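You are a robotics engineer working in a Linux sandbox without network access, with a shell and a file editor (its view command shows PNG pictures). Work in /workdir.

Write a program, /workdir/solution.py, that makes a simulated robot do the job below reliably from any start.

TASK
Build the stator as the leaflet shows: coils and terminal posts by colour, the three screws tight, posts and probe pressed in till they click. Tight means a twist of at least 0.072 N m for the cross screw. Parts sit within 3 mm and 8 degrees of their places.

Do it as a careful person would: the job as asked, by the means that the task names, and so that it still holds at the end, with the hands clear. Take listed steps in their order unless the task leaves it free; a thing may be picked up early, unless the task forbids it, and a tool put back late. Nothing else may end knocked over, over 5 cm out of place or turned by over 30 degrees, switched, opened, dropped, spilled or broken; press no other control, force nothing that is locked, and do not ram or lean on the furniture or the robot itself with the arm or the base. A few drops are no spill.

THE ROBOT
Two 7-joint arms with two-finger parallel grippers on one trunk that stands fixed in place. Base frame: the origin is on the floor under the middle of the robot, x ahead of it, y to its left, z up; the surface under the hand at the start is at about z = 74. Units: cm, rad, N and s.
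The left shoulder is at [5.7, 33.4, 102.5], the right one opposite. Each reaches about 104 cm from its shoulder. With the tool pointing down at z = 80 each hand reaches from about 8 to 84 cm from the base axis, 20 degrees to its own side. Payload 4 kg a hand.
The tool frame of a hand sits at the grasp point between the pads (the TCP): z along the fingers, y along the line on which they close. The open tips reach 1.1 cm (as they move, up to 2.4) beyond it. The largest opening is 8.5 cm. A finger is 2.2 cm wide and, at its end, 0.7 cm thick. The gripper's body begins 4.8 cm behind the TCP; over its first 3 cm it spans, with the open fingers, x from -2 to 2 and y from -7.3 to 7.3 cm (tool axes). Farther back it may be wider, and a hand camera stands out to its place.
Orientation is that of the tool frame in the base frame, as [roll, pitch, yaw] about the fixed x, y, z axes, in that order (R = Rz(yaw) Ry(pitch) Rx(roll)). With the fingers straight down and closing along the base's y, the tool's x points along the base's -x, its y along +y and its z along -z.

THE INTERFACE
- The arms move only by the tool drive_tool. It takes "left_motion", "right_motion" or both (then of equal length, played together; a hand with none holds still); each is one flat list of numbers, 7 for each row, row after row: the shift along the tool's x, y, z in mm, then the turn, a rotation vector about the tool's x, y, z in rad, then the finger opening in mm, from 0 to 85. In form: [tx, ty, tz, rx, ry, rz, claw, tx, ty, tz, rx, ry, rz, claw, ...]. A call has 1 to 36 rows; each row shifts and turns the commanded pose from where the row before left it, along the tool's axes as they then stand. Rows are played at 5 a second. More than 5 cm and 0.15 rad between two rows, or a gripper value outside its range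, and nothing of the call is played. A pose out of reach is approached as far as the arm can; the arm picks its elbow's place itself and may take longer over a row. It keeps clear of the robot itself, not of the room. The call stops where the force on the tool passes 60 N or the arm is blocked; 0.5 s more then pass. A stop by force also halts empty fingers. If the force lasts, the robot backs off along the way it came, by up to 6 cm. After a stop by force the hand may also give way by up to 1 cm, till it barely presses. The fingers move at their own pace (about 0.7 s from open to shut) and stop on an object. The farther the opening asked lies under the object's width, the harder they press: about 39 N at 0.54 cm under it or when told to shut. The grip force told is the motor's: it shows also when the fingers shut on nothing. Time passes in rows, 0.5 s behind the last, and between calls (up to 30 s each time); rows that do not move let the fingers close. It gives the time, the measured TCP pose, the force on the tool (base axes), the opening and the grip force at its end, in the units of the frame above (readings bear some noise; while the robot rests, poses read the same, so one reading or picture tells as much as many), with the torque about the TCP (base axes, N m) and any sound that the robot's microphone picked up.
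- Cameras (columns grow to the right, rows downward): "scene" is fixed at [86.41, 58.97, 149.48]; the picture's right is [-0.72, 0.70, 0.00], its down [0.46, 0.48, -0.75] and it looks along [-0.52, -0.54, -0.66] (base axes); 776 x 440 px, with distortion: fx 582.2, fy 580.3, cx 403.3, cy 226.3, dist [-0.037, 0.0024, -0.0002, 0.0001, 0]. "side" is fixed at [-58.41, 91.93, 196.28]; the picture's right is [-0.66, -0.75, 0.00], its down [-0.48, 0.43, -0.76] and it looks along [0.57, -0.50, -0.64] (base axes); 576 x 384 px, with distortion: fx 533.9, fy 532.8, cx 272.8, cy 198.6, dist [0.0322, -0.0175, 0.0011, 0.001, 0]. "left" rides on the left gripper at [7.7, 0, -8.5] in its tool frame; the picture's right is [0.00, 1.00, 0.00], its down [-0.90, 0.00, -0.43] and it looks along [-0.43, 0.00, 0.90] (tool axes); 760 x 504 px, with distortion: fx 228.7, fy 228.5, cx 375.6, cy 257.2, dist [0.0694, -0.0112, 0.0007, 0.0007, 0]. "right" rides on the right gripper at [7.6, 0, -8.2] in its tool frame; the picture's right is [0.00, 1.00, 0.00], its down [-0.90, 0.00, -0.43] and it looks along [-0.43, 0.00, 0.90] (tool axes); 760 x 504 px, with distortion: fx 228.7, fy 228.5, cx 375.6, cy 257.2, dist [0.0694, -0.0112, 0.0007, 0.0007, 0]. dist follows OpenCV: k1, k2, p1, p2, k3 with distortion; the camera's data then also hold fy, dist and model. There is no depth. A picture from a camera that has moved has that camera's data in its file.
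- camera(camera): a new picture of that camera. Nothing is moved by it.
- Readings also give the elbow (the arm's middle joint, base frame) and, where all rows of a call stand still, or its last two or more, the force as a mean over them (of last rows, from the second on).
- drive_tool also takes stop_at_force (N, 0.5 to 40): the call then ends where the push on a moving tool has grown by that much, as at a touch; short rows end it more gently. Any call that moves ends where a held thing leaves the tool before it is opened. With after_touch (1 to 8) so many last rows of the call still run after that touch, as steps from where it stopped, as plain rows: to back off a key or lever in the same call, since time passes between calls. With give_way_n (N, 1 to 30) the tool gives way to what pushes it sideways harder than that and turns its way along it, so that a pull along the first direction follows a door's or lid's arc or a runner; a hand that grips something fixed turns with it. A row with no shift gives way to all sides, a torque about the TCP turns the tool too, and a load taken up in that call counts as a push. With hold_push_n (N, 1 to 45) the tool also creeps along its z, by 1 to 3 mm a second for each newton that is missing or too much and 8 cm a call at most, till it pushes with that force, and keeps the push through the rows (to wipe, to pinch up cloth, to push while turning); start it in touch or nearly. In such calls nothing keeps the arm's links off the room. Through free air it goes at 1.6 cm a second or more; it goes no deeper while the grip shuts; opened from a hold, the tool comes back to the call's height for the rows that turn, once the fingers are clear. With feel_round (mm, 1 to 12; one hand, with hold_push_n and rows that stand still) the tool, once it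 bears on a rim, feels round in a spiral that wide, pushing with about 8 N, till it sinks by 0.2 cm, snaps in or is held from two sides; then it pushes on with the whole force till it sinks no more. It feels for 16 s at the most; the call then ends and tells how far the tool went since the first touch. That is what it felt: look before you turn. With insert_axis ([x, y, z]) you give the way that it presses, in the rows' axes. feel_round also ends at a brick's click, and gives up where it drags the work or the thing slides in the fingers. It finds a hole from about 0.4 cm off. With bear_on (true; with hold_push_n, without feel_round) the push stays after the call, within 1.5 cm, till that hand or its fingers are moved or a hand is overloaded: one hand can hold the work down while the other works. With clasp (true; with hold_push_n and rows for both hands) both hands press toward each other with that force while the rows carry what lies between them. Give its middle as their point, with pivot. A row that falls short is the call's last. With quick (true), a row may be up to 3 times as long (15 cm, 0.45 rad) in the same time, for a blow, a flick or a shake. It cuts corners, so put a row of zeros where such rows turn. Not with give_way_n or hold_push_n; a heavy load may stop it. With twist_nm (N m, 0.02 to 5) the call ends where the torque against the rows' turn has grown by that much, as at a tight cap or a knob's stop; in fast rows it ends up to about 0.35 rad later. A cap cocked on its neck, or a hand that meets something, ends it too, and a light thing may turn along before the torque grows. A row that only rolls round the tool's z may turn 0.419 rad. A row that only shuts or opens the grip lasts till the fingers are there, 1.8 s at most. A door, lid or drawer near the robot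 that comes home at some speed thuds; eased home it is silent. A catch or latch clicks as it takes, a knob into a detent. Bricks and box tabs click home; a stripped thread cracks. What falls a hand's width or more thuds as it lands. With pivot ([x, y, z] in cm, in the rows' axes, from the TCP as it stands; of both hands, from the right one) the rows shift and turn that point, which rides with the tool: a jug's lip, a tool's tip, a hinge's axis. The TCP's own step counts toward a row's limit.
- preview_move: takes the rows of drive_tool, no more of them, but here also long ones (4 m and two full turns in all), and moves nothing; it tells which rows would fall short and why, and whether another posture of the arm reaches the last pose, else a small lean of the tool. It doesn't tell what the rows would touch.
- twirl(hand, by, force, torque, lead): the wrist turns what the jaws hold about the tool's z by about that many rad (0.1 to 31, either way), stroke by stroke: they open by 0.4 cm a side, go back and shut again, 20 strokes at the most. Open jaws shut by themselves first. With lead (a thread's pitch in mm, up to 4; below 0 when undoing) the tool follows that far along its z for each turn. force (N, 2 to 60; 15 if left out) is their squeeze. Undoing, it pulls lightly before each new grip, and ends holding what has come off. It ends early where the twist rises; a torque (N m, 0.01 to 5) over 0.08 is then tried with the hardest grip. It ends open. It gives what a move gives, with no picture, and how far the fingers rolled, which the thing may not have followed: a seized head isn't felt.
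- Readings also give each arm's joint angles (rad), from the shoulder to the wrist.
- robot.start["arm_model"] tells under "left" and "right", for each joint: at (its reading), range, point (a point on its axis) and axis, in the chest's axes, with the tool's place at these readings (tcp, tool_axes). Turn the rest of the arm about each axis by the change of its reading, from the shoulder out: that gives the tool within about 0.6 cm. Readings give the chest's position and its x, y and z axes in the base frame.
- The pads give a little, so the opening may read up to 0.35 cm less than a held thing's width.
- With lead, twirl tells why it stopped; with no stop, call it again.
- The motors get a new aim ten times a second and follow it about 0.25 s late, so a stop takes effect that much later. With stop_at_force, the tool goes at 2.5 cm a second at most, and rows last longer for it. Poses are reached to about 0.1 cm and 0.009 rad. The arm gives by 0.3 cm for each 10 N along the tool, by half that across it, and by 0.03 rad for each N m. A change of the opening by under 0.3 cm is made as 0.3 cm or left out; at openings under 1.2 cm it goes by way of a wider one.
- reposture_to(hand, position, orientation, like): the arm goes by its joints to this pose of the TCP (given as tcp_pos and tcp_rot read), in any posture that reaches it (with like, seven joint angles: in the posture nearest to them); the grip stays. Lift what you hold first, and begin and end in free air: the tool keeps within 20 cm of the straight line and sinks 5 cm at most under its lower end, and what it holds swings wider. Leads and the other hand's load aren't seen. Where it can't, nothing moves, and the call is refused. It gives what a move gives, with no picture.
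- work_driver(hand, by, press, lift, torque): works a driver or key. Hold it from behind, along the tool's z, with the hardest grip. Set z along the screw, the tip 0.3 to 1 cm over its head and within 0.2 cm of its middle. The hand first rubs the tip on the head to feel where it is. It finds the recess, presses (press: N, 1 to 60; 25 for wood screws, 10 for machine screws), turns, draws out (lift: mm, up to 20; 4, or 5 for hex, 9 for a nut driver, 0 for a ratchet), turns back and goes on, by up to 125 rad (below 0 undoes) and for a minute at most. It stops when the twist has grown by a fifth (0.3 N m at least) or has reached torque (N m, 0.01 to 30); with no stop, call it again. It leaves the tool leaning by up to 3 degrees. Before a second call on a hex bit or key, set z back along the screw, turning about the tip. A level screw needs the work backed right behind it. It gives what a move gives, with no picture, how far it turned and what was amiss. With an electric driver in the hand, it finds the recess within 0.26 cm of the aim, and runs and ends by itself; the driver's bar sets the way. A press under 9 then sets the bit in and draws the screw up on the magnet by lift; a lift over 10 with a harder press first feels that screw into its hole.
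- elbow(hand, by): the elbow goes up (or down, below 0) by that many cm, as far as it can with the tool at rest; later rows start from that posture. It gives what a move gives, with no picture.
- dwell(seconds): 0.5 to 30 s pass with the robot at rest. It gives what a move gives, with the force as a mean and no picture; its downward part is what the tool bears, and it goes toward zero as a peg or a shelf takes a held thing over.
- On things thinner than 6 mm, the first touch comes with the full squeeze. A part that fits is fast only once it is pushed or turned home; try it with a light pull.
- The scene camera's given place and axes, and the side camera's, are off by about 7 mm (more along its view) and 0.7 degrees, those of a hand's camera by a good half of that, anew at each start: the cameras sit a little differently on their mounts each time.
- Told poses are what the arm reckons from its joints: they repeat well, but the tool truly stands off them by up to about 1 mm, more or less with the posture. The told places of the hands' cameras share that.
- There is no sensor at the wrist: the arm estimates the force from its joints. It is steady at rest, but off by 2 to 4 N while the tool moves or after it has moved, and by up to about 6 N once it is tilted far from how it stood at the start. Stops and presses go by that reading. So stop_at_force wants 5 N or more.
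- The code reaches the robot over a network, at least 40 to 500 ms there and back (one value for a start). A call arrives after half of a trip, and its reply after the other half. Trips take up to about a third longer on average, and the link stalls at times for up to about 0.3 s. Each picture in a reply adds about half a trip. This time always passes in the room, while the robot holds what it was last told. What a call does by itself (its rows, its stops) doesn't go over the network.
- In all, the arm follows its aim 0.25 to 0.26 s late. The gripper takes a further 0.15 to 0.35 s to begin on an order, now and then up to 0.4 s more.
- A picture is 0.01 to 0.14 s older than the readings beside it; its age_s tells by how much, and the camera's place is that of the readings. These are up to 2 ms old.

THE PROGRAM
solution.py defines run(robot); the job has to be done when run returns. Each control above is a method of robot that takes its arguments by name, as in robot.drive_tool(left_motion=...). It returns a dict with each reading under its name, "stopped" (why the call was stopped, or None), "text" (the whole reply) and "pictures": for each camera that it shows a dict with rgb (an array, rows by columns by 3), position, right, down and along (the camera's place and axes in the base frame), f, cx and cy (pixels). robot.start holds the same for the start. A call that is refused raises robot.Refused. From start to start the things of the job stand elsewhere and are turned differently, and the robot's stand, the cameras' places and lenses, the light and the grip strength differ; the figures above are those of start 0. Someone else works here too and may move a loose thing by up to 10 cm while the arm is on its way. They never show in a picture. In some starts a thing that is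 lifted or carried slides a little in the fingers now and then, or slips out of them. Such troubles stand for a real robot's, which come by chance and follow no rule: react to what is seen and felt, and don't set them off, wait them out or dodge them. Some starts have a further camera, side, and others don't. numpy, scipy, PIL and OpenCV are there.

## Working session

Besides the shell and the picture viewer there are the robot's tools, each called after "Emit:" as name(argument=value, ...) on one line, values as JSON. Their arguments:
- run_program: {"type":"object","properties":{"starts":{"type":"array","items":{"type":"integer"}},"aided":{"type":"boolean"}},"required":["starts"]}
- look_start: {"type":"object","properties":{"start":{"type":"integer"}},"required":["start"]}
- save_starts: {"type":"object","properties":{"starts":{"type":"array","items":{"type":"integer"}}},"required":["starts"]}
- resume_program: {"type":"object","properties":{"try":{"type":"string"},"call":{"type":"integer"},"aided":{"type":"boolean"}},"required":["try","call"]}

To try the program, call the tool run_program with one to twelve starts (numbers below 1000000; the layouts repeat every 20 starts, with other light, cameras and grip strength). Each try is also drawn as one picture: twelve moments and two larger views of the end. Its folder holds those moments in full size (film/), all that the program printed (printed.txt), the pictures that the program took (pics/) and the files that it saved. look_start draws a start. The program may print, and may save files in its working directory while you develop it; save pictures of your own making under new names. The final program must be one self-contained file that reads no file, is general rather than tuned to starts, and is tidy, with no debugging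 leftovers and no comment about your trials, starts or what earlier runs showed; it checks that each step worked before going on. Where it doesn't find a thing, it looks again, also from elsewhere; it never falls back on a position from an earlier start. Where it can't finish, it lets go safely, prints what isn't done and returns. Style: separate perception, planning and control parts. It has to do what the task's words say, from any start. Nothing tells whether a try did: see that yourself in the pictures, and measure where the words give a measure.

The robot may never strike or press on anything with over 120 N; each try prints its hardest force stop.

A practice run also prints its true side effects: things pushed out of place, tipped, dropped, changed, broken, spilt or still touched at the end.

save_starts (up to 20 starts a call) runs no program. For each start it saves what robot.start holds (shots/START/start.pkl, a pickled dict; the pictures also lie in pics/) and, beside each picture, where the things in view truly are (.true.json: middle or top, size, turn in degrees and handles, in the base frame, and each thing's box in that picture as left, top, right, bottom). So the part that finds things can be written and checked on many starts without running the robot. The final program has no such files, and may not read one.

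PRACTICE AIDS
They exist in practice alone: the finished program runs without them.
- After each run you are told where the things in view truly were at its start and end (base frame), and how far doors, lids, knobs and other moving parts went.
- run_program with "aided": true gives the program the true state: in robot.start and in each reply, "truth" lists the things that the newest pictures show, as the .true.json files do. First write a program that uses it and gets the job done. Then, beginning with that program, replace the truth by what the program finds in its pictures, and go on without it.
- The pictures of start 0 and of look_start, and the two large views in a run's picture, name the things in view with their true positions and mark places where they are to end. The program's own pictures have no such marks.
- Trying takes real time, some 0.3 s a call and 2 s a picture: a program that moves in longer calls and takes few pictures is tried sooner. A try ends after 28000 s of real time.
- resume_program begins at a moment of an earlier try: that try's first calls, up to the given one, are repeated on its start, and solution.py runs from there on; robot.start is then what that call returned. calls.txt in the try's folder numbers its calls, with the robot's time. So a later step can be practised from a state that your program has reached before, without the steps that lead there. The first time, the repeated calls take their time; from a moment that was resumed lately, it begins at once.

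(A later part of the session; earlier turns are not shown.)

```bash
cd /workdir; sed -n 330,674p src/24_scene.py
```

```text
        return sorted(things, key=lambda thing: -thing.score - 0.04 * min(thing.views, 4))[:self.wanted(kind)]

    def missing(self):
        return [kind for kind in BIG_TO_SMALL if len(self.loose(kind)) < self.wanted(kind)]

    @property
    def housing(self):
        return self.loose(HOUSING)[0]

    @property
    def ring(self):
        """The fitted ring, or None."""
        return next((part for part in self.fitted if part.kind is RING), None)

    def seat(self, hole):
        """The pose of a peg in its hole."""
        return self.housing.pose @ (self.ring.pose if hole.in_ring else np.eye(4)) @ shift(*hole.tip)

    def mouth(self, hole):
        return apply(self.seat(hole), hole.depth * UP)

    def seated(self):
        """The fitted parts, in the base frame."""
        return [Thing(part.kind, self.housing.pose @ part.pose) for part in self.fitted]

    def solids(self, without=None, kinds=(LEAFLET, *BIG_TO_SMALL)):
        """The room that things take; the fitted parts go with the housing."""
        things = [thing for kind in kinds for thing in self.loose(kind) if thing is not without]
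        if any(thing.kind is HOUSING for thing in things):
            things += self.seated()
        return [planes for thing in things for planes in thing.solids]

    def unseen(self):
        """Room to keep out of: at first all of the bench, later either side, where other work may stand."""
        sides = self.CELLS[0, self.bare.sum(0) > 15, 1]
        top = self.bench + LEAFLET_TOP[2]
        if not len(sides):
            return [box((20, -200, 0), (200, 200, top))]
        return [box((20, -200, 0), (200, sides.min() - 12, top)), box((20, sides.max() + 12, 0), (200, 200, top))]

    def on_bench(self, spots, radius):
        """The share of bare bench around each spot."""
        cells = np.round(np.asarray(spots)[..., None, :2] + circle(radius, 12, 0)[:, :2] - self.CELLS[0, 0])
        inside = ((cells >= 0) & (cells < self.bare.shape)).all(-1)
        cells = np.clip(cells, 0, np.array(self.bare.shape) - 1).astype(int)
        return (self.bare[cells[..., 0], cells[..., 1]] & inside).mean(-1)

    def inland(self, spots):
        """How far spots lie from the edge of the bench, which is the biggest bare patch."""
        patches = cv2.connectedComponents(cv2.erode(self.bare.astype(np.uint8), np.ones((3, 3))))[1]
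        cells = self.CELLS[patches == np.bincount(patches[patches > 0], minlength=1).argmax()]
        return 1 - room_from([solid(cv2.convexHull(cells.astype(np.float32))[:, 0], 0, 1000)], spots)

    def risk(self, spots):
        """How bad it would be to drop a thing from each spot: high up, or near the edge, housing, rack or leaflet."""
        height, floor = spots[:, 2] - self.bench, spots * [1, 1, 0] + (self.bench + 0.1) * UP
        bounce = ramp(height, 5.5, 12)
        spread = 12 + 18 * bounce
        return (0.02 * height + 0.5 * bounce + 7 * ramp(self.inland(spots) / spread, 1, 0) ** 2
                + (0.3 + 1.4 * bounce) * ramp(distance(spots, self.housing.middle), 17, 7)
                + 0.6 * ramp(room_from(self.solids(kinds=[RACK]), floor), 6, 2)
                + 0.9 * ramp(room_from(self.solids(kinds=[LEAFLET]), floor) / spread, 0.9, 0))

    def has_room(self, kind, poses):
        """Whether a thing would lie well on the bench and clear of all others, in each pose."""
        balls = place_balls(poses, kind.balls)
        return ((room_from(self.solids(), balls[..., :3]) > balls[..., 3] + 2)
                & (self.on_bench(balls[..., :3], 4) > 0.7)).all(1)

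    def free_spots(self, radius):
        """Places on the bench with bare room around them."""
        spots = self.CELLS[::2, ::2][self.bare[::2, ::2]]
        spots = np.c_[spots, np.full(len(spots), self.bench)]
        spots = spots[(self.on_bench(spots, radius + 1) > 0.8) & (self.on_bench(spots, radius / 2) > 0.8)]
        return spots[room_from(self.solids(), spots + 0.3 * UP) > radius]

    def note_bench(self, view):
        spots = np.concatenate([self.CELLS, np.full(self.bare.shape + (1,), self.bench)], -1)
        self.bare |= view.sees(spots, 0.3) & (view.shows("bench", view.project(spots)) > 0.6)

    def find_leaflet(self, views):
        places = np.array(list(itertools.product(np.arange(50, 112, 2.0), np.arange(-36, 37, 3.0),
                                                 rad(np.arange(-42, 43, 7.0)))))
        scores = agreement(views, LEAFLET.pattern, places, self.bench)
        score, (x, y, yaw) = max((climb(views, LEAFLET.pattern, places[k], self.bench, 1.5)
                                  for k in np.argsort(-scores)[:6]), key=lambda pair: pair[0])
        if score > 0.5:
            pose = fit(views, leaflet_outline, upright(x, y, self.bench, yaw), [1, 1, 0, 0, 0, 0.05], (8, 5, 3, 2)).pose
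            self.things = [thing for thing in self.things if thing.kind is not LEAFLET]
            self.things.append(Thing(LEAFLET, pose, score))

    def sight(self, view, kind, centre=None, within=np.inf):
        """The things of a kind that a view shows on the bench, but not on or behind bigger things."""
        bigger = BIG_TO_SMALL[:BIG_TO_SMALL.index(kind)] + [LEAFLET]
        if not kind.is_small:
            bigger = [other for other in bigger if other is not RACK]
        others = self.solids(kinds=bigger) if kind is not HOUSING else []

        def allowed(spots, slack=0.5 if kind is SCREWS else 0.15):
            near = np.flatnonzero((distance(spots, view.eye) < 1.5 * (view.eye[2] - self.bench))
                                  & (distance(spots, spots if centre is None else centre) < within))
            near = near[(self.on_bench(spots[near], 2 + kind.pattern.size / 2) > 0.3) & (self.inland(spots[near]) > 1)]
            return near[~crosses(others, view.eye, spots[near], slack)]

        def over_plate(spots):
            near = np.flatnonzero(distance(spots, self.housing.middle) < 16)
            return near[~crosses(others, view.eye, spots[near], 0.1)]

        found = matches(view, kind, self.bench, allowed, 2 * self.wanted(kind) + 1, 0.28)
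        if kind is SCREWDRIVER and self.surveyed:
            found += matches(view, kind, self.bench + PLATE_TOP, over_plate, 1, 0.62)
        things = [Thing(kind, fitted.pose, (match + fitted.share) / 2) for match, fitted in found]
        things += [Thing(kind, fitted.pose, match * (0.15 + fitted.share)) for guise in kind.toppled if self.surveyed
                   for match, fitted in matches(view, guise, self.bench, allowed, 2, 0.6)]
        things = [thing for thing in things if thing.score > (0.7 if kind is SCREWS else 0.54)]
        if kind is SCREWS and self.surveyed:
            for odd in self.screws_by_walls(view, allowed) + self.upended_screws(view, allowed):
                things += [odd] * all(distance(odd.middle, thing.middle) > 1.6 for thing in things)
        perched = []
        if kind.peg and kind in self.strays:
            perched = self.propped_driver(view) if kind is SCREWDRIVER else self.on_rack(view, kind)
        things = [thing for thing in things + perched if room_from(others, thing.middle) > 0.1
                  and not any(mark.kind is kind and distance(mark.middle, thing.middle) < 0.7 for mark in self.marks)]
        if kind is RING and kind in self.strays:
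            things += self.propped_ring(view)
        if kind is SCREWS and things:
            shafts = self.shafts(view)
            things = [thing for thing in things if not any(self.lines_up(view, thing.middle, line) for line in shafts)]
        if kind.is_small and self.loose(RACK):
            things += [thing for thing in self.in_rack(view, kind)
                       if all(distance(thing.middle, other.middle) > 0.4 + kind.peg.length / 2 for other in perched)]
        for thing in things:
            thing.range = np.linalg.norm(thing.middle - view.eye)
        return [thing for thing in things if centre is None or distance(thing.middle, centre) < within]

    def screws_by_walls(self, view, allowed):
        """Screws that lie against housing, rack or leaflet, with bare bench on one side only."""
        walls = [planes for kind in (HOUSING, RACK, LEAFLET) for thing in self.loose(kind) for planes in thing.solids]
        walled = view.against(walls)

        def beside(spots):
            near = allowed(spots, 0.05)
            return near[(room_from(walls, spots[near]) < 1.5) & (np.linalg.norm(spots[near] - view.eye, axis=1) < 33)]

        def stands_out(pose):
            around = [[(x, side * y, 0.3) for x, y in ((-1.7, 0.15), (1.7, 0.15), (0, 0.9))] for side in (-1, 1)]
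            return view.shows("bench", view.project(apply(pose, around))).min(1).max() > 0.5

        fits = [settled([walled], SCREWS, pose @ SCREWS.rest)
                for match, pose in search(walled, SCREWS.pattern, self.bench, beside, 2)
                if match > 0.84 and stands_out(pose)]
        return [Thing(SCREWS, found.pose, 0.4 + 0.4 * found.share) for found in fits if found.share > 0.5]

    def upended_screws(self, view, allowed):
        return [Thing(SCREWS, pose @ shift(z=SCREW.length) @ turn(x=np.pi), 0.7 * match)
                for match, pose in search(view, upended_pattern(), self.bench, allowed, 5) if match > 0.94]

    def shafts(self, view):
        """Points along the steel shafts of driver and probe, which look much like screws and may have been moved."""
        pegs = self.loose(SCREWDRIVER)
        for kind in (SCREWDRIVER, SENSOR) if self.surveyed else ():
            pegs += [peg for peg in self.sight(view, kind) if peg.score > 0.7]
        return [apply(peg.pose, np.arange(-1, peg.kind.peg.length / 2 + 0.8, 0.5)[:, None] * UP) for peg in pegs]

    @staticmethod
    def lines_up(view, point, others):
        """Whether a view shows a point next to one of some others."""
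        return distance(view.on_plane(view.project(others), point[2]), point).min() < 1.2

    def on_rack(self, view, kind):
        """The pegs of a kind that lie on top of the rack."""
        if not self.loose(RACK):
            return []
        rack = self.loose(RACK)[0]
        if kind is SCREWS:
            found = settled([view], RACK, rack.pose)
            others = self.solids(kinds=(SCREWDRIVER, SENSOR, *TERMINALS.values(), *COILS.values()))
            return [Thing(kind, place @ kind.rest, 0.72) for place in streaks(view.behind(others), found.pose)
                    if found.share > 0.5 and room_from(others, place[:3, 3] + 0.5 * UP) > 0.9]
        found = matches(view.against(rack.solids), kind, rack.pose[2, 3] + RACK_TOP,
                        lambda spots: room_from(rack.solids, spots - 1.5 * UP) < 1.5, 1, 0.7)
        return [Thing(kind, fitted.pose, (match + fitted.share) / 2) for match, fitted in found if fitted.share > 0.55
                and room_from(rack.solids, apply(fitted.pose, kind.middle) - 1.5 * UP) < 0.3]

    def propped_driver(self, view):
        """The driver, if it leans or lies on something. The last view that showed it there helps to tell its depth."""
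        props = self.solids(kinds=(HOUSING, RACK, LEAFLET))

        def is_borne(pose, slack):
            balls = place_balls(pose, SCREWDRIVER.balls)[0]
            return (balls[:, 2].min() > self.bench - slack
                    and (room_from(props, balls[:, :3]) - balls[:, 3]).min() < slack)

        known = [driver.pose for driver in self.loose(SCREWDRIVER)]
        fits = [driver_in_air([view], pose) for pose in (*slanted_drivers(view), *known) if is_borne(pose, 2.5)]
        fits = [found for found in fits if found.share > 0.53 and is_borne(found.pose, 3.5)
                and view.sees(apply(found.pose, np.arange(8, 20)[:, None] * UP)).mean() > 0.9]
        if not fits:
            return []
        found = best_of(fits)
        both = best_of(driver_in_air([view, *self.driver_views], pose) for pose in (found.pose, *known))
        pose = both.pose if both.share > 0.45 else found.pose
        thing = Thing(SCREWDRIVER, along(pose[:3, 2], pose[:3, 3], -UP), 0.35 + 0.65 * found.share)
        if not (is_borne(pose, 1.6) and self.is_perched(thing)):
            return []
        self.driver_views = [view]
        return [thing]

    def propped_ring(self, view):
        """The ring, if it leans against the stator or lies on top of it."""
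        def is_possible(pose):
            lowest = apply(pose, circle(RING_OUTER, 12, 0))[:, 2].min() - self.bench
            return (pose[2, 2] > 0 and -1.2 < lowest < 9 and distance(pose[:3, 3], self.housing.middle) < 14
                    and self.is_perched(Thing(RING, pose)))

        poses = sorted(filter(is_possible, slanted_rings(view, self.housing.middle + 4 * UP)),
                       key=lambda pose: -likeness(view, RING.pattern, pose))
        fits = [fit([view], ring_outline, pose, [0.6, 0.6, 0.6, 0.1, 0.1, 0.1], (7, 5, 3, 2, 1.5))
                for pose in poses[:3] + [ring.pose for ring in self.loose(RING) if self.is_perched(ring)]]
        rings = [Thing(RING, found.pose, (likeness(view, RING.pattern, found.pose) + found.share) / 2)
                 for found in fits if found.share > 0.45 and is_possible(found.pose)]
        return [ring for ring in sorted(rings, key=lambda ring: -ring.score)[:1] if ring.score > 0.54]

    def is_perched(self, thing):
        """Whether a peg lies on top of the rack, or the driver or the ring is partly up in the air."""
        if thing.kind is RING:
            return thing.middle[2] > self.bench + 0.9
        if thing.kind is SCREWDRIVER:
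            return apply(thing.pose, [0 * UP, DRIVER.length * UP])[:, 2].max() > self.bench + 3.3
        return thing.kind.is_small and not thing.stands and thing.middle[2] > self.bench + RACK_TOP

    def in_rack(self, view, kind):
        """The pegs of a kind that stand in the rack. A screw shows by hiding its hole."""
        holes = apply(self.loose(RACK)[0].pose, RACK_HOLES)
        ways = holes - view.eye
        seen = view.sees(holes, 0.5) & (np.linalg.norm(ways, axis=1) < np.minimum(50, -1.4 * ways[:, 2]))
        if kind is SCREWS:
            seen &= ~crosses(self.solids(kinds=(SENSOR, *TERMINALS.values())), view.eye, holes, 0.4)
            grey = view.image.min(2)
            dots = view.sample(grey, view.project(holes[:, None] + grid(*[np.linspace(-0.2, 0.2, 5)] * 2, 0)))
            white = np.median(view.sample(grey, view.project(holes[:, None] + circle(1.1, 8, 0))), 1)
            depth = (1 - dots.min(1) / white) * np.linalg.norm(ways, axis=1)
            seen &= white > 140
            usual = np.percentile(depth[seen], 65) if seen.sum() >= 3 else 0
            scores = 0.9 - 0.55 * depth / usual if usual > 6 else np.zeros(len(holes))
        else:
            low, high, radius, colour = max(kind.peg.sections, key=lambda section: section[1] - section[0]
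                                            if section[3] != "steel" else 0)
            body = np.concatenate([circle(0.8 * radius, 8, RACK_FLOOR - RACK_TOP + z)
                                   for z in np.linspace(low, high, 5)[1:-1]])
            share = {name: view.shows(name, view.project(holes[:, None] + body)).mean(1)
                     for name in (colour, "red", "blue")}
            scores = 0.9 * ramp(share[colour], 0, 0.3)
            if colour == "yellow":
                scores *= ramp(share["red"] + share["blue"], 0.15, 0.05)
        return [Thing(kind, shift(*hole[:2], self.bench + RACK_FLOOR), score)
                for hole, score in zip(holes[seen], scores[seen]) if score > 0.55]

    def merge(self, new):
        """Adds a sighting; of two at one place, the nearer and better one counts."""
        for old in self.things:
            if old.kind is new.kind and distance(old.middle, new.middle) < 0.5 + 0.6 * new.kind.pattern.size:
                old.views += 1
                if new.score - 0.004 * new.range > old.score - 0.004 * old.range and not old.lead:
                    old.pose, old.score, old.range = new.pose, new.score, new.range
                return
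        self.things.append(new)

    def take_out(self, thing):
        """Forgets a thing that has been taken up. With the last of a kind go all that only looked like it."""
        last = self.wanted(thing.kind) == 1
        self.things = [other for other in self.things if other is not thing and not (last and other.kind is thing.kind)]

    def take_in(self, views, kinds):
        """Looks for kinds of things in views."""
        for view in views:
            self.note_bench(view)
        for kind in (kind for kind in BIG_TO_SMALL if kind in kinds and self.wanted(kind)):
            for view in views:
                for thing in self.sight(view, kind):
                    self.merge(thing)
            if kind in (HOUSING, RACK):
                for thing in self.loose(kind):
                    thing.pose = fit(views, kind.outline, thing.pose, [0.5, 0.5, 0, 0, 0, 0.05], (4, 3, 2)).pose

    def check(self, view, thing):
        """Finds a thing again in a close view; it may have been moved. Forgets it if it isn't there."""
        for other in self.loose(RACK) + self.loose(SCREWDRIVER) + self.loose(LEAFLET):
            if other is not thing and room_from(other.solids, thing.middle) < 6:
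                found = settled([view], other.kind, other.pose)
                other.pose = found.pose if found.share > 0.5 else other.pose
        rivals = [other.middle for other in self.loose(thing.kind) if other is not thing]
        found = [new for new in self.sight(view, thing.kind, thing.middle, 15)
                 if all(distance(new.middle, rival) > 1.5 for rival in rivals)]
        if not found:
            self.things.remove(thing)
            return False
        best = max(found, key=lambda new: new.score - 0.01 * distance(new.middle, thing.middle))
        if best.has_like_ends:
            best.pose, thing.lead = weigh_ends(view, thing, best)
        thing.pose, thing.score, thing.range, thing.views = best.pose, best.score, best.range, 4
        self.things = [other for other in self.things if other is thing or other.kind is not thing.kind
                       or distance(other.middle, thing.middle) > 1.5]
        return True

    def check_housing(self, view):
        """Corrects the poses of housing and ring by a close view. Tells whether the housing is where it was."""
        before = self.housing.pose
        found = there = self.fit_stator(view, before)
        if there.share < 0.45:
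            places = search(view, self.stator_pattern(), self.bench,
                            lambda spots: distance(spots, before[:3, 3]) < 25, 3)
            found = best_of([there] + [self.fit_stator(view, pose) for _, pose in places])
        if found.share > 0.45:
            self.housing.pose = found.pose
            if self.ring:
                ring = fit([view.behind(self.hiding())], ring_outline, found.pose @ self.ring.pose,
                           [0.1, 0.1, 0, 0, 0, 0.02], (3, 2, 1.5))
                self.ring.pose = inverse(found.pose) @ ring.pose if ring.share > 0.5 else self.ring.pose
        return there.share > 0.3 and np.less(apart(before, self.housing.pose), (1.0, 0.15)).all()

    def stator_pattern(self):
        """The looks of the housing as far as it is built: empty, with the coils' caps, or under the ring."""
        if not self.fitted:
            return HOUSING.pattern
        if self.ring:
            return replace(RING.pattern, anchors=apply(self.ring.pose, RING.pattern.anchors),
                           marks=RING.pattern.placed(self.ring.pose))
        caps = [mark for coil in self.fitted for mark in coil.kind.pattern.placed(coil.pose)[:3]]
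        anchors = np.concatenate([apply(coil.pose, coil.kind.pattern.anchors) for coil in self.fitted[:2]])
        return Pattern(self.fitted[0].kind.pattern.anchor, anchors, caps + HOUSING.pattern.marks[:5], 72)

    def hiding(self):
        """The solids of the fitted parts that hide some of housing and ring."""
        return [planes for part in self.seated() if part.kind is not RING for planes in part.solids]

    def fit_stator(self, view, pose):
        """Fits the housing, as far as it is built."""
        def with_ring(eye):
            ring = self.ring.pose
            return joined([plate_outline(eye), ring_outline(apply(inverse(ring), eye)).moved(ring)])

        hiding = placed(pose @ inverse(self.housing.pose), self.hiding())
        return fit([view.behind(hiding)], with_ring if self.ring else housing_outline, pose,
                   [0.3, 0.3, 0.06, 0, 0, 0.03])
```

```bash
cd /workdir; cat src/10_common.py; cat src/40_control.py
```

```text
"""Builds the stator of the leaflet: six coils, the ring, three screws, three posts and the probe.

Units are cm, rad, N and s. Poses are 4 x 4 matrices, in the base frame unless said otherwise.
The file has five parts: geometry, perception, planning, control and the job.
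"""
import contextlib
import copy
import itertools
import re
import warnings
from collections import Counter
from dataclasses import dataclass, replace
from functools import partial

import cv2
import numpy as np
from scipy.sparse.csgraph import dijkstra
from scipy.spatial.transform import Rotation

# ======================================================================================
# Geometry: poses, and the shapes of the hand and the parts
# ======================================================================================

UP = np.array([0.0, 0.0, 1.0])
DOWN = np.diag([-1.0, 1.0, -1.0])
rad = np.radians


def frame(axes=np.eye(3), origin=(0, 0, 0)):
    pose = np.eye(4)
    pose[:3, :3] = axes
    pose[:3, 3] = origin
    return pose


def shift(x=0.0, y=0.0, z=0.0):
    return frame(origin=(x, y, z))


def turn(x=0.0, y=0.0, z=0.0):
    return frame(cv2.Rodrigues(np.array([x, y, z], float))[0])


def step(six):
    """The pose of a shift and a rotation vector."""
    return shift(*six[:3]) @ turn(*six[3:])


def upright(x, y, z, yaw=0.0):
    return shift(x, y, z) @ turn(z=yaw)


def raised(pose, height):
    return shift(z=height) @ pose


def about(pivot, motion):
    """A motion carried out around a point."""
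    return shift(*pivot) @ motion @ shift(*-np.asarray(pivot))


def leaned(pose, pivot, toward, angle):
    """The pose tipped about a pivot, so that what is above the pivot comes nearer to a point."""
    return about(pivot, turn(*(angle * unit(np.cross(UP, toward - pivot))))) @ pose


def along(axis, origin, hint=UP):
    """A frame with its z along the axis and its x as near to the hint as can be."""
    z = unit(axis)
    if abs(z @ unit(hint)) > 0.999:
        hint = np.roll(hint, 1)
    y = unit(np.cross(z, hint))
    return frame(np.c_[np.cross(y, z), y, z], origin)


def inverse(pose):
    return frame(pose[:3, :3].T, -pose[:3, :3].T @ pose[:3, 3])


def apply(pose, points):
    return np.asarray(points, float) @ pose[:3, :3].T + pose[:3, 3]


def unit(vectors):
    vectors = np.asarray(vectors, float)
    return vectors / np.maximum(np.linalg.norm(vectors, axis=-1, keepdims=True), 1e-9)


def polar(radius, angle, z=0.0):
    return np.stack(np.broadcast_arrays(radius * np.cos(angle), radius * np.sin(angle), z), -1)


def wrap(angle):
    return (angle + np.pi) % (2 * np.pi) - np.pi


def yaw_of(pose):
    return np.arctan2(pose[1, 0], pose[0, 0])


def distance(a, b):
    """Level distance between points."""
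    return np.linalg.norm(np.asarray(a, float)[..., :2] - np.asarray(b, float)[..., :2], axis=-1)


def angle_between(a, b):
    return np.arccos(np.clip(unit(a) @ unit(b), -1, 1))


def rotation_between(a, b):
    """The rotation vector from pose a to pose b, in the axes of a."""
    return Rotation.from_matrix(a[:3, :3].T @ b[:3, :3]).as_rotvec()


def apart(a, b):
    """Distance and angle between two poses."""
    return np.linalg.norm(a[:3, 3] - b[:3, 3]), np.linalg.norm(rotation_between(a, b))


def between(a, b, count):
    """Evenly spaced poses after a, up to b."""
    rotation = rotation_between(a, b)
    return [shift(*(t * (b[:3, 3] - a[:3, 3]))) @ a @ turn(*(t * rotation))
            for t in np.arange(1, count + 1) / count]


def solid(outline, low, high):
    """The planes (normal, offset) of an upright prism over a convex anticlockwise outline."""
    outline = np.asarray(outline, float)[:, :2]
    sides = np.roll(outline, -1, 0) - outline
    normals = unit(np.c_[sides[:, 1], -sides[:, 0], np.zeros(len(sides))])
    return np.c_[np.r_[normals, [-UP, UP]], np.r_[(normals[:, :2] * outline).sum(1), -low, high]]


def box(low, high):
    return solid([high[:2], (low[0], high[1]), low[:2], (high[0], low[1])], low[2], high[2])


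def drum(centre, radius, low, high):
    return solid(centre + polar(1.02 * radius, np.arange(12) * np.pi / 6), low, high)


def placed(pose, solids):
    turned = [planes[:, :3] @ pose[:3, :3].T for planes in solids]
    return [np.c_[normals, planes[:, 3] + normals @ pose[:3, 3]] for normals, planes in zip(turned, solids)]


def place_balls(poses, balls):
    poses = np.reshape(poses, (-1, 4, 4))
    centres = balls[:, :3] @ poses[:, :3, :3].transpose(0, 2, 1) + poses[:, None, :3, 3]
    return np.concatenate([centres, np.broadcast_to(balls[:, 3:], centres.shape[:2] + (1,))], 2)


def room_from(solids, points):
    """About how far each point lies outside the nearest solid."""
    room = np.full(np.shape(points)[:-1], np.inf)
    for planes in solids:
        room = np.minimum(room, (points @ planes[:, :3].T - planes[:, 3]).max(-1))
    return room


def crosses(solids, eye, points, slack=0.0):
    """Which lines from the eye to the points pass through a solid."""
    ways = np.asarray(points, float) - eye
    crossed = np.zeros(ways.shape[:-1], bool)
    for planes in solids:
        rates = ways @ planes[:, :3].T
        times = (planes[:, 3] + slack - planes[:, :3] @ eye) / np.where(np.abs(rates) < 1e-9, 1e-9, rates)
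        entering = rates <= -1e-9
        crossed |= np.where(entering, times, 0).max(-1) < np.where(entering, 1, times).min(-1).clip(max=1)
    return crossed


PAD_HALF_WIDTH, PAD_THICKNESS, PAD_LENGTH, WIDEST = 1.1, 0.72, 3.75, 8.5


def fingertip(gap):
    """How far the tips reach beyond the TCP at an opening."""
    return 2.42 + 0.869 * (np.sqrt(5.715 ** 2 - (gap / 2 - 0.364) ** 2) - 5.703)


# The housing's frame lies on the bench under the stator's axis, with the probe's pillar on x.
# Seated coils share that axis; the seated ring shares the frame, lifted onto the pillars.
PLATE_HALF, PLATE_TOP, RIM_TOP, PILLAR_TOP = 7.3, 1.2, 3.86, 6.5
POCKETS = {"red": rad([0, 180]), "yellow": rad([60, 240]), "blue": rad([120, 300])}
EARS, EAR_CIRCLE = rad([35, 145, 270]), 6.1
SOCKETS = {"blue": rad(90), "red": rad(210), "yellow": rad(330)}
SOCKET_CIRCLE, SOCKET_TOP = 4.4, 1.87
PROBE_HOLE = np.array([6.3, 0.0, 5.45])
RING_INNER, RING_OUTER, RING_TOP = 3.51, 5.21, 0.8
COIL_INNER, COIL_OUTER, COIL_TOP, PIN_CIRCLE, PIN_TOP = 2.04, 4.63, 5.17, 4.3, 6.2
COIL_MIDDLE = np.array([3.3, 0.0, 3.0])
# A coil's yoke and shoe: inner and outer radius, half angle, and the heights between which the caps lie.
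YOKE = (3.89, COIL_OUTER, rad(26.6), (0, 0.55, 4.32, COIL_TOP))
SHOE = (COIL_INNER, 2.35, rad(24.5), (0, 0.6, 4.3, 4.95))
COIL_WIDTH, COIL_GRIP, COIL_SEAT = 2.77, 3.4, 1.3
RACK_LENGTH, RACK_WIDTH, RACK_TOP, RACK_FLOOR = 24.7, 3.4, 1.3, 0.4
RACK_HOLES = np.array([(3.6 * k, 0, RACK_TOP) for k in range(-3, 4)])
LEAFLET_WIDTH, LEAFLET_FOOT, LEAFLET_TOP = 42.0, np.array([-9.4, 0, 0]), np.array([5.4, 0, 26.5])
BENCH, BENCH_COLOUR = 74.0, (0.81, 1.0, 0.86)


@dataclass(frozen=True)
class Peg:
    """A turned part. Its frame has the origin at the tip and z towards the head.

    A section is (from, to, radius, material). Waist is where a hand grips it crosswise, and neck is
    how far the fingertips reach down when a hand takes it by the head. It lies with its middle
    at a height above the bench, and tilted by lean.
    """
    name: str
    sections: tuple
    waist: float
    neck: float
    height: float = 0.7
    lean: float = 0.0

    @property
    def length(self):
        return self.sections[-1][1]

    @property
    def radius(self):
        return max(section[2] for section in self.sections)

    @property
    def middle(self):
        return np.array([0.0, 0.0, self.length / 2])

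    def width(self, first, last):
        """The greatest diameter between two heights."""
        return 2 * max(radius for low, high, radius, _ in self.sections if low < last and high > first)


SCREW = Peg("screw", ((0, 1.6, 0.21, "steel"), (1.6, 2.0, 0.43, "steel")), -0.05, 1.4, 0.335, rad(9))
PROBE = Peg("probe", ((0, 2.4, 0.28, "steel"), (2.4, 3.0, 0.7, "steel"), (3.0, 5.4, 0.62, "green")), 1.05, 4.4)
POSTS = {colour: Peg(colour + " post", ((0, 0.9, 0.25, "brass"), (0.9, 2.5, 0.7, colour),
                                        (2.5, 2.75, 0.45, "brass"), (2.75, 3.4, 0.25, "brass")), -0.33, 1.35)
         for colour in SOCKETS}
DRIVER = Peg("screwdriver", ((0, 1.5, 0.27, "dark"), (1.5, 10.2, 0.27, "steel"), (10.2, 12.7, 1.33, "yellow"),
                             (12.7, 14.5, 1.36, "dark"), (14.5, 18.85, 1.62, "dark"), (18.85, 20.4, 1.68, "yellow")),
             12.3, 13.8, 1.17, rad(3.3))


class Setback(Exception):
    """A step didn't work; it may be tried again."""


class Refusal(Setback):
    """The robot wouldn't make a move."""


class Missing(Setback):
    """A thing isn't anywhere to be seen."""


class Lost(Setback):
    """A thing has got away, from where it was last."""

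    def __init__(self, thing):
        super().__init__(f"the {thing.kind.name} has got away")
        self.thing = thing


# ======================================================================================
# Control: the arms' moves
# ======================================================================================

class Rig:
    """The robot's two arms, kept up to date with every reply."""

    def __init__(self, robot):
        self.robot, self.clicks, self.clock = robot, 0, robot.start["clock"]
        chest = frame(np.array(robot.start["chest axes"]).T, robot.start["chest position"])
        self.left, self.right = (Arm(self, name, Kinematics(robot.start["arm_model"][name], chest))
                                 for name in ("left", "right"))
        self.arms = (self.left, self.right)
        for arm in self.arms:
            arm.update(robot.start)
            arm.claw = min(arm.gap, WIDEST)

    def call(self, control, **arguments):
        """Uses a control, counts the clicks that are heard, and notices a load that is gone."""
        try:
            reply = getattr(self.robot, control)(**arguments)
        except self.robot.Refused as refusal:
            raise Refusal(str(refusal)) from refusal
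        self.clicks += bool(re.search(r"heard:.*(snap|click)", reply["text"]))
        self.clock = reply.get("clock") or self.clock
        for arm in self.arms:
            arm.update(reply)
        for arm in self.arms:
            slipped = f"({arm.name} hand): the held thing left" in (reply["stopped"] or "")
            if arm.load and (slipped or arm.gap < arm.claw + 0.2):
                thing, arm.load = arm.held, None
                raise Lost(thing)
        return reply


class Arm:
    """One arm: its last readings, the opening last asked of it (claw), its load and its plain moves."""

    def __init__(self, rig, name, kinematics):
        self.rig, self.name, self.kinematics, self.mount = rig, name, kinematics, Mount()
        self.pose = self.joints = self.gap = self.claw = self.load = None

    @property
    def other(self):
        return self.rig.right if self is self.rig.left else self.rig.left

    def update(self, reply):
        def reading(key):
            return np.array(reply[f"{self.name}_{key}"], float)

        if f"{self.name}_tcp_pos" in reply:
            self.pose = frame(Rotation.from_euler("xyz", reading("tcp_rot")).as_matrix(), reading("tcp_pos"))
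            self.joints, self.gap = reading("joint angles"), float(reading("finger_gap"))

    @property
    def held(self):
        """The load, whose own pose is kept in the tool frame, in the base frame."""
        return Thing(self.load.kind, self.pose @ self.load.pose)

    @property
    def holds_head(self):
        return self.load.kind.peg is not None and self.load.pose[2, 2] < -0.8

    def tool_for(self, pose):
        """The tool's pose that brings the load to a pose."""
        return pose @ inverse(self.load.pose)

    def cover(self):
        """Balls that cover the hand and its load, in the tool frame."""
        loads = [place_balls(self.load.pose, self.load.kind.balls)[0]] if self.load else []
        return np.concatenate([hand_balls(self.gap)] + loads)

    def balls(self):
        return np.r_[self.kinematics.column, self.kinematics.links(self.joints)[0],
                     place_balls(self.pose, self.cover())[0]]

    def look(self):
        picture = self.rig.call("camera", camera=self.name)["pictures"][self.name]
        view = View(picture, self.pose, self.gap, self.mount)
        return view.behind(placed(self.other.pose, hand_solids(self.other.gap)))

    def drive(self, poses, claw=None, **options):
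        """Passes through poses, a row for each. Gives the last reply."""
        if claw is not None:
            self.claw = float(np.clip(claw, 0, WIDEST))
        rows = [[*(10 * (inverse(a) @ b)[:3, 3]), *rotation_between(a, b), 10 * self.claw]
                for a, b in zip([self.pose] + poses, poses)]
        for first in range(0, len(rows), 36):
            motion = [float(value) for row in rows[first:first + 36] for value in row]
            reply = self.rig.call("drive_tool", **{self.name + "_motion": motion}, **options)
            if reply["stopped"]:
                break
        return reply

    def glide(self, goal, pace=3.0, claw=None, **options):
        """Goes in a straight line, by at most pace in a row."""
        length, angle = apart(self.pose, goal)
        return self.drive(between(self.pose, goal, int(max(length / pace, angle / 0.12)) + 1), claw, **options)

    def settle(self, goal, tolerance=0.06):
        """Takes out what is left between the tool's pose and a goal in free air."""
        for _ in range(2):
            length, angle = apart(self.pose, goal)
            if length < tolerance and angle < 0.012:
                break
            self.glide(goal, 1.0)

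    def rise(self, height):
        self.glide(raised(self.pose, height), 2.0)

    def touch(self, tool, first, last, up=UP):
        """Feels its way down between two heights over a tool pose, and gives the height where that ends."""
        if not self.glide(shift(*first * up) @ tool, 1.0, stop_at_force=9)["stopped"]:
            self.settle(shift(*first * up) @ tool)
            self.glide(shift(*last * up) @ tool, 0.15, stop_at_force=6)
        return (self.pose - tool)[:3, 3] @ up

    def push(self, force, rows, **options):
        """Bears straight down with a force."""
        return self.drive([self.pose] * rows, hold_push_n=force, insert_axis=(-self.pose[2, :3]).tolist(), **options)

    def grip(self, claw):
        """Moves the fingers alone and gives the opening that they come to."""
        self.drive([self.pose] * 2, claw)
        return self.gap

    def close_on(self, grasp):
        """Grips hard, and tells whether what the fingers found is as wide as expected."""
        doubt = 0.07 + 0.13 * grasp.width + grasp.slack
        if self.grip(grasp.width - doubt - 0.65) < grasp.width - doubt and grasp.reserve:
            note("DEEPER", self.gap)
            self.grip(grasp.width + 0.8)
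            self.glide(self.pose @ shift(z=grasp.reserve + 0.1), 0.15, stop_at_force=6)
            self.grip(grasp.width - doubt - 0.65)
        return abs(self.gap - grasp.width) < doubt

    def hop(self, joints, goal=None, halvings=4):
        """Goes by the joints to a planned posture. A way that is refused is halved, and short bits are driven."""
        goal = self.kinematics.forward(joints)[2][0] if goal is None else goal
        with warnings.catch_warnings():
            warnings.simplefilter("ignore")
            angles = Rotation.from_matrix(goal[:3, :3]).as_euler("xyz")
        try:
            return self.rig.call("reposture_to", hand=self.name, position=goal[:3, 3].tolist(),
                                 orientation=angles.tolist(), like=joints.tolist())
        except Refusal:
            if not halvings or np.abs(joints - self.joints).max() < 0.3:
                return self.glide(goal, stop_at_force=15)
        reply = self.hop((self.joints + joints) / 2, halvings=halvings - 1)
        return reply if reply["stopped"] else self.hop(joints, goal, halvings - 1)


class Mover:
    """Takes the arms about the bench without touching anything."""

    def __init__(self, rig, scene):
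        self.rig, self.scene = rig, scene

    def planner(self, arm, without=None, alone=True):
        """Alone, it plans as if the other arm had made way."""
        balls = arm.other.kinematics.column if alone else arm.other.balls()
        solids = self.scene.solids(without) + self.scene.unseen()
        return Planner(arm.kinematics, arm.joints, Surroundings(self.scene.bench, solids, balls))

    @staticmethod
    def berth(arm):
        return shift(34, 47 * np.sign(arm.kinematics.shoulder[1]), 105) @ frame(DOWN)

    def is_parked(self, arm):
        return np.linalg.norm((arm.pose - self.berth(arm))[:3, 3]) < 6

    def handiest(self, plans):
        """The best of some plans, or None; it takes time to change arms."""
        return cheapest(replace(plan, cost=plan.cost + 0.3 * (not self.is_parked(plan.arm.other)))
                        for plan in plans if plan)

    def park(self, arm):
        pose = self.berth(arm)
        if not self.is_parked(arm):
            poses = [pose @ turn(z=yaw) for yaw in np.arange(8) * np.pi / 4]
            postures, costs = self.planner(arm).postures(poses)
            self.travel(arm, poses[np.argmin(costs)], postures[np.argmin(costs)])

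    def send(self, arm, pose, posture=None):
        """Travels once the other arm has made way."""
        self.park(arm.other)
        self.travel(arm, pose, posture)

    def go_over(self, stance, height):
        if stance is None or not np.isfinite(stance.cost):
            raise Setback("a place is out of reach")
        self.send(stance.arm, raised(stance.tool, height), stance.posture)

    def travel(self, arm, pose, posture=None):
        """Goes to a pose, straight where that is near and clear, else by the joints."""
        planner = self.planner(arm, alone=False)
        if posture is None:
            (posture,), (cost,) = planner.postures([pose])
            if not np.isfinite(cost):
                raise Setback("a place is out of reach")
        near = apart(arm.pose, pose)[0] < 12 and np.abs(posture - arm.joints).max() < 0.5
        for margin in (1.5 if arm.load else 2.5, 0.8, 0.0):
            straight = planner.line_is_clear(arm.pose, pose, arm.cover(), 0.6 * margin)
            route = None if near and straight else planner.route(posture, arm.cover(), margin, self.drop_risk(arm))
            if route is not None:
                for joints in route[:-1]:
                    self.unhindered(arm.hop(joints))
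                self.unhindered(arm.hop(posture, pose))
                break
            if straight:
                self.unhindered(arm.glide(pose))
                break
        if apart(arm.pose, pose)[0] > 1.5:
            raise Setback(f"the {arm.name} arm finds no way")

    def drop_risk(self, arm):
        """For an arm with a load, a function that tells how bad it would be to lose that at some tool poses."""
        return arm.load and (lambda tools: self.scene.risk(tools[:, :3, :3] @ arm.load.middle + tools[:, :3, 3]))

    def over_bare_bench(self, arm, tip, height, costs):
        """Holds a tip, given in the tool frame, at a height over one free spot after another, and yields each.

        Costs is a function that rates spots.
        """
        spots = self.scene.free_spots(5)
        remote = 3 * np.maximum(distance(spots, arm.kinematics.shoulder) - 62, 0)
        for spot in spots[np.argsort(costs(spots) + remote)[:60:12]]:
            stance = plan_poke(arm, self.planner(arm), spot, tip, arm.gap, height)
            if np.isfinite(stance.cost):
                self.go_over(stance, height)
                yield spot

    def skim(self, arm, spots):
        """Takes the load straight and level to the first of some spots that has a clear way."""
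        planner = self.planner(arm, alone=False)
        for spot in spots:
            goal = shift(*(spot - arm.held.middle)[:2]) @ arm.pose
            if planner.line_is_clear(arm.pose, goal, arm.cover(), 1.0):
                self.unhindered(arm.glide(goal))
                break

    @staticmethod
    def unhindered(reply):
        if reply["stopped"]:
            raise Setback("a move was stopped: " + reply["stopped"])
```

```bash
cd /workdir; cat dev/t112.py; sed -n 1,110p src/24_scene.py; cat dev/hooks.py; cat dev/build.py; ls runs | tail -15
```

```text
"""propped_ring on a final run's pictures: t112.py rundir hx hy yaw first last"""
from lib import *
import lib
lib.note=lambda *a:None
def pic_view(f):
    j=json.load(open(f[:-3]+'json')); j=j.get('camera',j) if isinstance(j.get('camera'),dict) else j
    j=dict(j,rgb=np.array(Image.open(f).convert('RGB')))
    cam=frame(np.array([j['right'],j['down'],j['along']]).T,j['position'])
    local=frame(np.array([[0,1,0],[-.9,0,-.43],[-.43,0,.9]]).T/[1,.99745,.99745],(7.65,0,-8.35))
    return View(j,cam@inverse(local),2.0,Mount())
if __name__=='__main__':
    d='/workdir/runs/'+sys.argv[1]; hx,hy,yaw,a,b=map(float,sys.argv[2:7])
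    sc=Scene(); sc.things=[Thing(HOUSING,upright(hx,hy,74,np.radians(yaw)))]; ims=[]
    for f in sorted(glob.glob(d+'/pics/*t.png')):
        k=int(f.split('/')[-1].split('_')[0])
        if not a<=k<=b: continue
        v=pic_view(f); t=time.time(); r=sc.propped_ring(v)
        print(k,round(np.linalg.norm(v.eye-sc.housing.middle)),f'{time.time()-t:.1f}s',[(x.middle.round(1),x.pose[:3,2].round(2),round(x.score,2),round(likeness(v,RING.pattern,x.pose),2)) for x in r])
        ims+=[overlay(v,[outline_points(v,ring_outline,x.pose)],300) for x in r]
    if ims: mont(ims[:15],5,'/workdir/tmp/m.png')


@dataclass(eq=False)
class Kind:
    """A sort of thing: how many there are, how it looks and what room it takes, in its own frame.

    Rest is its pose in the frame of its pattern, which lies on the bench. Balls cover it when carried.
    Toppled holds its other looks, for when it has fallen over.
    """
    name: str
    count: int
    pattern: Pattern
    outline: object
    solids: list
    balls: np.ndarray = None
    middle: tuple = (0, 0, 0)
    rest: np.ndarray = None
    peg: Peg = None
    toppled: tuple = ()

    @property
    def is_small(self):
        return self.peg is not None and self.peg is not DRIVER


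def coil_kind(colour):
    fan = rad(np.linspace(-27, 27, 4))
    outline = np.r_[polar(COIL_OUTER + 0.05, fan), polar(COIL_INNER, fan[[3, 0]])]
    kind = Kind(colour + " coil", 2, coil_pattern(colour), coil_outline(colour),
                [solid(outline, 0, COIL_TOP), drum(polar(PIN_CIRCLE, 0), 0.15, 0, PIN_TOP)],
                np.array([(3.4, y, z, 1.5) for y in (-0.8, 0.8) for z in (1.2, 4.0)]), COIL_MIDDLE, np.eye(4))
    kind.toppled = [replace(kind, pattern=toppled_pattern(colour, down), outline=toppled_outline(colour),
                            rest=toppled(down)) for down in rad([0, 119, 180, 241])]
    return kind


def ring_kind():
    solids = [drum(0, RING_OUTER, 0, RING_TOP)] + [drum(ear, 0.8, 0, RING_TOP) for ear in polar(EAR_CIRCLE, EARS)]
    solids += [drum(polar(SOCKET_CIRCLE, angle), 0.76, 0, SOCKET_TOP) for angle in SOCKETS.values()]
    return Kind("ring", 1, ring_pattern(), ring_outline, solids,
                np.c_[circle(5.8, 12, 0.9), np.full(12, 1.1)], rest=np.eye(4))


def peg_kind(peg, count=1, pattern=None, outline=None):
    balls = [(0, 0, z, radius) for low, high, radius, _ in peg.sections
             for z in np.linspace(low, high, int(high - low) // 2 + 3)[1:-1]]
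    return Kind(peg.name, count, pattern or peg_pattern(peg), outline or peg_outline(peg),
                [drum(0, radius, low, high) for low, high, radius, _ in peg.sections],
                np.array(balls), peg.middle, lying(peg), peg)


HOUSING = Kind("housing", 1, housing_pattern(), housing_outline,
               [box((-PLATE_HALF, -PLATE_HALF, 0), (PLATE_HALF, PLATE_HALF, PLATE_TOP)), drum(0, 5.3, 0, RIM_TOP),
                drum(PROBE_HOLE, 0.8, 0, PROBE_HOLE[2])]
               + [drum(ear, 0.7, 0, PILLAR_TOP) for ear in polar(EAR_CIRCLE, EARS)], rest=np.eye(4))
RACK = Kind("rack", 1, rack_pattern(), rack_outline,
            [box((-RACK_LENGTH / 2, -RACK_WIDTH / 2, 0), (RACK_LENGTH / 2, RACK_WIDTH / 2, RACK_TOP)),
             box((-13.9, -RACK_WIDTH / 2, 0), (13.9, RACK_WIDTH / 2, 0.6))], rest=np.eye(4))
LEAFLET = Kind("leaflet", 1, leaflet_pattern(), leaflet_outline,
               placed(turn(x=np.pi / 2), [solid([(-9.7, 0), (9.9, 0), (5.9, 26.8), (5.3, 26.8)], -21.1, 21.1)]))
COILS = {colour: coil_kind(colour) for colour in POCKETS}
RING = ring_kind()
SCREWS = peg_kind(SCREW, 3)
SCREWDRIVER = peg_kind(DRIVER, 1, driver_pattern(), driver_outline)
TERMINALS = {colour: peg_kind(peg) for colour, peg in POSTS.items()}
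SENSOR = peg_kind(PROBE)
BIG_TO_SMALL = [HOUSING, RACK, RING, SCREWDRIVER, *COILS.values(), SENSOR, *TERMINALS.values(), SCREWS]


@dataclass(eq=False)
class Hole:
    """Where a peg goes: the place of its tip, in the frame of ring or housing, and how deep that lies.

    A peg may be let go once it stands less than proud over that place.
    """
    kind: Kind
    tip: np.ndarray
    depth: float
    proud: float
    in_ring: bool = True

    @property
    def hover(self):
        """The height over its place at which a peg, and the fingers on it, are clear of the hole."""
        return max(self.depth, self.kind.peg.length - self.kind.peg.neck) + 2


SCREW_HOLES = [Hole(SCREWS, polar(EAR_CIRCLE, angle, -0.3), RING_TOP + 0.3, 0.5) for angle in EARS]
CLICK_HOLES = [Hole(TERMINALS[colour], polar(SOCKET_CIRCLE, angle, SOCKET_TOP - 0.9), 0.9, 0.75)
               for colour, angle in SOCKETS.items()] + [Hole(SENSOR, PROBE_HOLE - 2.4 * UP, 2.4, 2.25, False)]


@dataclass(eq=False)
class Thing:
    """A thing that was seen: how well it matched, from how far and in how many views; and grasps tried in vain.

    Lead sums up by how much better it fitted close views than it would have the other way round.
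    """
    kind: Kind
    pose: np.ndarray
    score: float = 1.0
    range: float = 0.0
    views: int = 1
    tried: tuple = ()
    lead: float = 0.0

    @property
    def middle(self):
        return apply(self.pose, self.kind.middle)



import pickle as _pickle
np.set_printoptions(precision=2, suppress=True, linewidth=200)
_count = [0, 0, 0.0]; _seen = [None]
_log = open("log.txt", "w", buffering=1)
_hops = open("hops.txt", "w", buffering=1)
def note(*a): print(f"[{_count[1]} t={_count[2]:.0f} v{_count[0]}]", *a, file=_log)
_call = Rig.call
def _logged(self, control, **arguments):
    _before = _count[2], np.abs(getattr(self, arguments["hand"]).joints - arguments["like"]).max() if control == "reposture_to" else 0
    try:
        reply = _call(self, control, **arguments)
    except Refusal as e:
        note(f"   {control} REFUSED {str(e)[:24]}", arguments.get("hand"), np.array(arguments.get("like", [])), *[a.joints for a in self.arms])
        raise
    except Lost as e:
        _count[1] += 1; note("   LOST in", control, e.thing.kind.name, e.thing.middle, [a.gap for a in self.arms], "|", _seen[0]["stopped"], "|", " ".join(l for l in _seen[0]["text"].splitlines() if "heard" in l))
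        raise
    _count[1] += 1; _count[2] = reply.get("clock") or _count[2]
    self.last = reply
    if control == "reposture_to":
        a = getattr(self, arguments["hand"])
        print(_count[1], round(_count[2] - _before[0], 1), round(_before[1], 2), round(np.abs(a.joints - arguments["like"]).max(), 2), a.load and a.load.kind.name, a.pose[:3, 3], file=_hops)
    extra = [l for l in reply["text"].splitlines() if l.strip() and not re.match(r"(clock|stops so far|left_|right_|chest|(left|right) joints allow)", l)]
    extra = [l for l in extra if not reply["stopped"] or reply["stopped"] not in l]
    if control != "camera" and (reply["stopped"] or extra):
        note(f"   {control}: {str(reply['stopped']).split('; the commanded')[0]} | {' '.join(extra)[:420]}")
    return reply
Rig.call = _logged
_update = Arm.update
def _forces(self, reply):
    _update(self, reply); _seen[0] = reply
    if f"{self.name}_ft_force" in reply: self.force = np.array(reply[f"{self.name}_ft_force"], float)
Arm.update = _forces
_look = Arm.look
def _saving(self):
    view = _look(self)
    _count[0] += 1
    r = self.rig.last
    pic = dict(r["pictures"][self.name])
    pic["rgb"] = cv2.imencode(".png", pic["rgb"])[1]
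    hands = [(view.tool, view.gap), (self.other.pose, self.other.gap)]
    _pickle.dump(dict(pic=pic, hands=hands, error=self.mount.error.copy(), gains=self.mount.gains, truth=r.get("truth"), arm=self.name, joints=[a.joints for a in self.rig.arms], call=_count[1]), open(f"v{_count[0]:03d}.pkl", "wb"))
    return view
Arm.look = _saving
_KINDS = {k.name: k for k in [LEAFLET, *BIG_TO_SMALL]}
_STATE = None
def _plain(t): return t and {**t.__dict__, "kind": t.kind.name}
def _thing(d): return d and Thing(**{**d, "kind": _KINDS[d["kind"]]})
_HOLES = SCREW_HOLES + CLICK_HOLES
def note_truth(rig, thing):
    ts = [t for t in rig.last.get("truth") or [] if thing.kind.name.split()[-1] in t["name"] and distance(t["centre"], thing.middle) < 3]
    if ts:
        t = min(ts, key=lambda t: np.linalg.norm(t["centre"] - thing.middle))
        note("   truth", t["name"], np.array(t["centre"]) - thing.middle, "tilt", t["tilt"])
def checkpoint(job, steps=()):
    sc, h = job.scene, job.handler
    m = h.meeting and {**h.meeting.__dict__, **{k: {**getattr(h.meeting, k).__dict__} for k in ("waist", "level", "above")}}
    for k in ("level", "above") if m else (): m[k]["arm"] = m[k]["arm"].name
    state = dict(things=[_plain(t) for t in sc.things], fitted=[_plain(t) for t in sc.fitted], bare=np.packbits(sc.bare), bench=sc.bench, count=_count[:],
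                 arms=[dict(error=a.mount.error, gains=a.mount.gains, readings=a.mount.readings[-8:], load=_plain(a.load), claw=a.claw) for a in job.rig.arms],
                 left=len(steps), pegs={_HOLES.index(k): sc.fitted.index(v) for k, v in job.pegs.items()}, turned={_HOLES.index(k): v for k, v in job.turned.items()},
                 homes={k.name: v for k, v in h.homes.items()}, meeting=m)
    _pickle.dump(state, open(f"cp_{_count[1]}.pkl", "wb"))
    note("CHECKPOINT next:", steps[0][0] if steps else "-")
def restore(job, steps):
    if not _STATE: return steps
    import base64, zlib
    state = _pickle.loads(zlib.decompress(base64.b64decode(_STATE))); sc = job.scene
    sc.things, sc.fitted = [[_thing(d) for d in state[k]] for k in ("things", "fitted")]
    sc.bare = np.unpackbits(state["bare"])[:sc.bare.size].reshape(sc.bare.shape).astype(bool); sc.bench = state["bench"]; sc.surveyed = True
    _count[1:] = state["count"][1:]
    for a, d in zip(job.rig.arms, state["arms"]):
        a.mount.error, a.mount.gains, a.mount.readings, a.load, a.claw = d["error"], d["gains"], d["readings"], _thing(d["load"]), d["claw"]
    job.pegs = {_HOLES[k]: sc.fitted[v] for k, v in state.get("pegs", {}).items()}
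    job.turned.update({_HOLES[k]: v for k, v in state.get("turned", {}).items()})
    job.handler.homes = {_KINDS[k]: v for k, v in state.get("homes", {}).items()}
    m = state.get("meeting")
    if m:
        for k in ("level", "above"): m[k] = Stance(**{**m[k], "arm": getattr(job.rig, m[k]["arm"])})
        job.handler.meeting = Meeting(m["pose"], Grasp(**m["waist"]), m["level"], m["above"])
    return steps[len(steps) - state.get("left", len(steps) - len(sc.fitted) - 1):]
"""build.py dev [extra.py ...] [cp=runs/X/cp_N.pkl] | final: writes solution.py"""
import sys,glob,base64,zlib
mode=sys.argv[1]
files=sorted(glob.glob('/workdir/src/*.py'))
if mode=='dev': files+=['/workdir/dev/hooks.py']+[a for a in sys.argv[2:] if a.endswith('.py')]
text=''.join(open(f).read() for f in files)
for a in sys.argv[2:]:
    if a.startswith('cp='): text+='_STATE = %r\n'%base64.b64encode(zlib.compress(open(a[3:],'rb').read()))
if mode=='final':
    import re
    text=''.join(l for l in text.splitlines(True) if not re.match(r'\s*(note\(|note_truth\(|checkpoint\(|steps = restore\()',l))
compile(text,'solution.py','exec')
open('/workdir/solution.py','w').write(text)
print(len(text.splitlines()),'lines')
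066_start209
066_start210
066_start211
067_start114
067_start115
067_start116
067_start117
067_start118
067_start119
067_start120
067_start121
067_start122
067_start123
067_start124
067_start125
```

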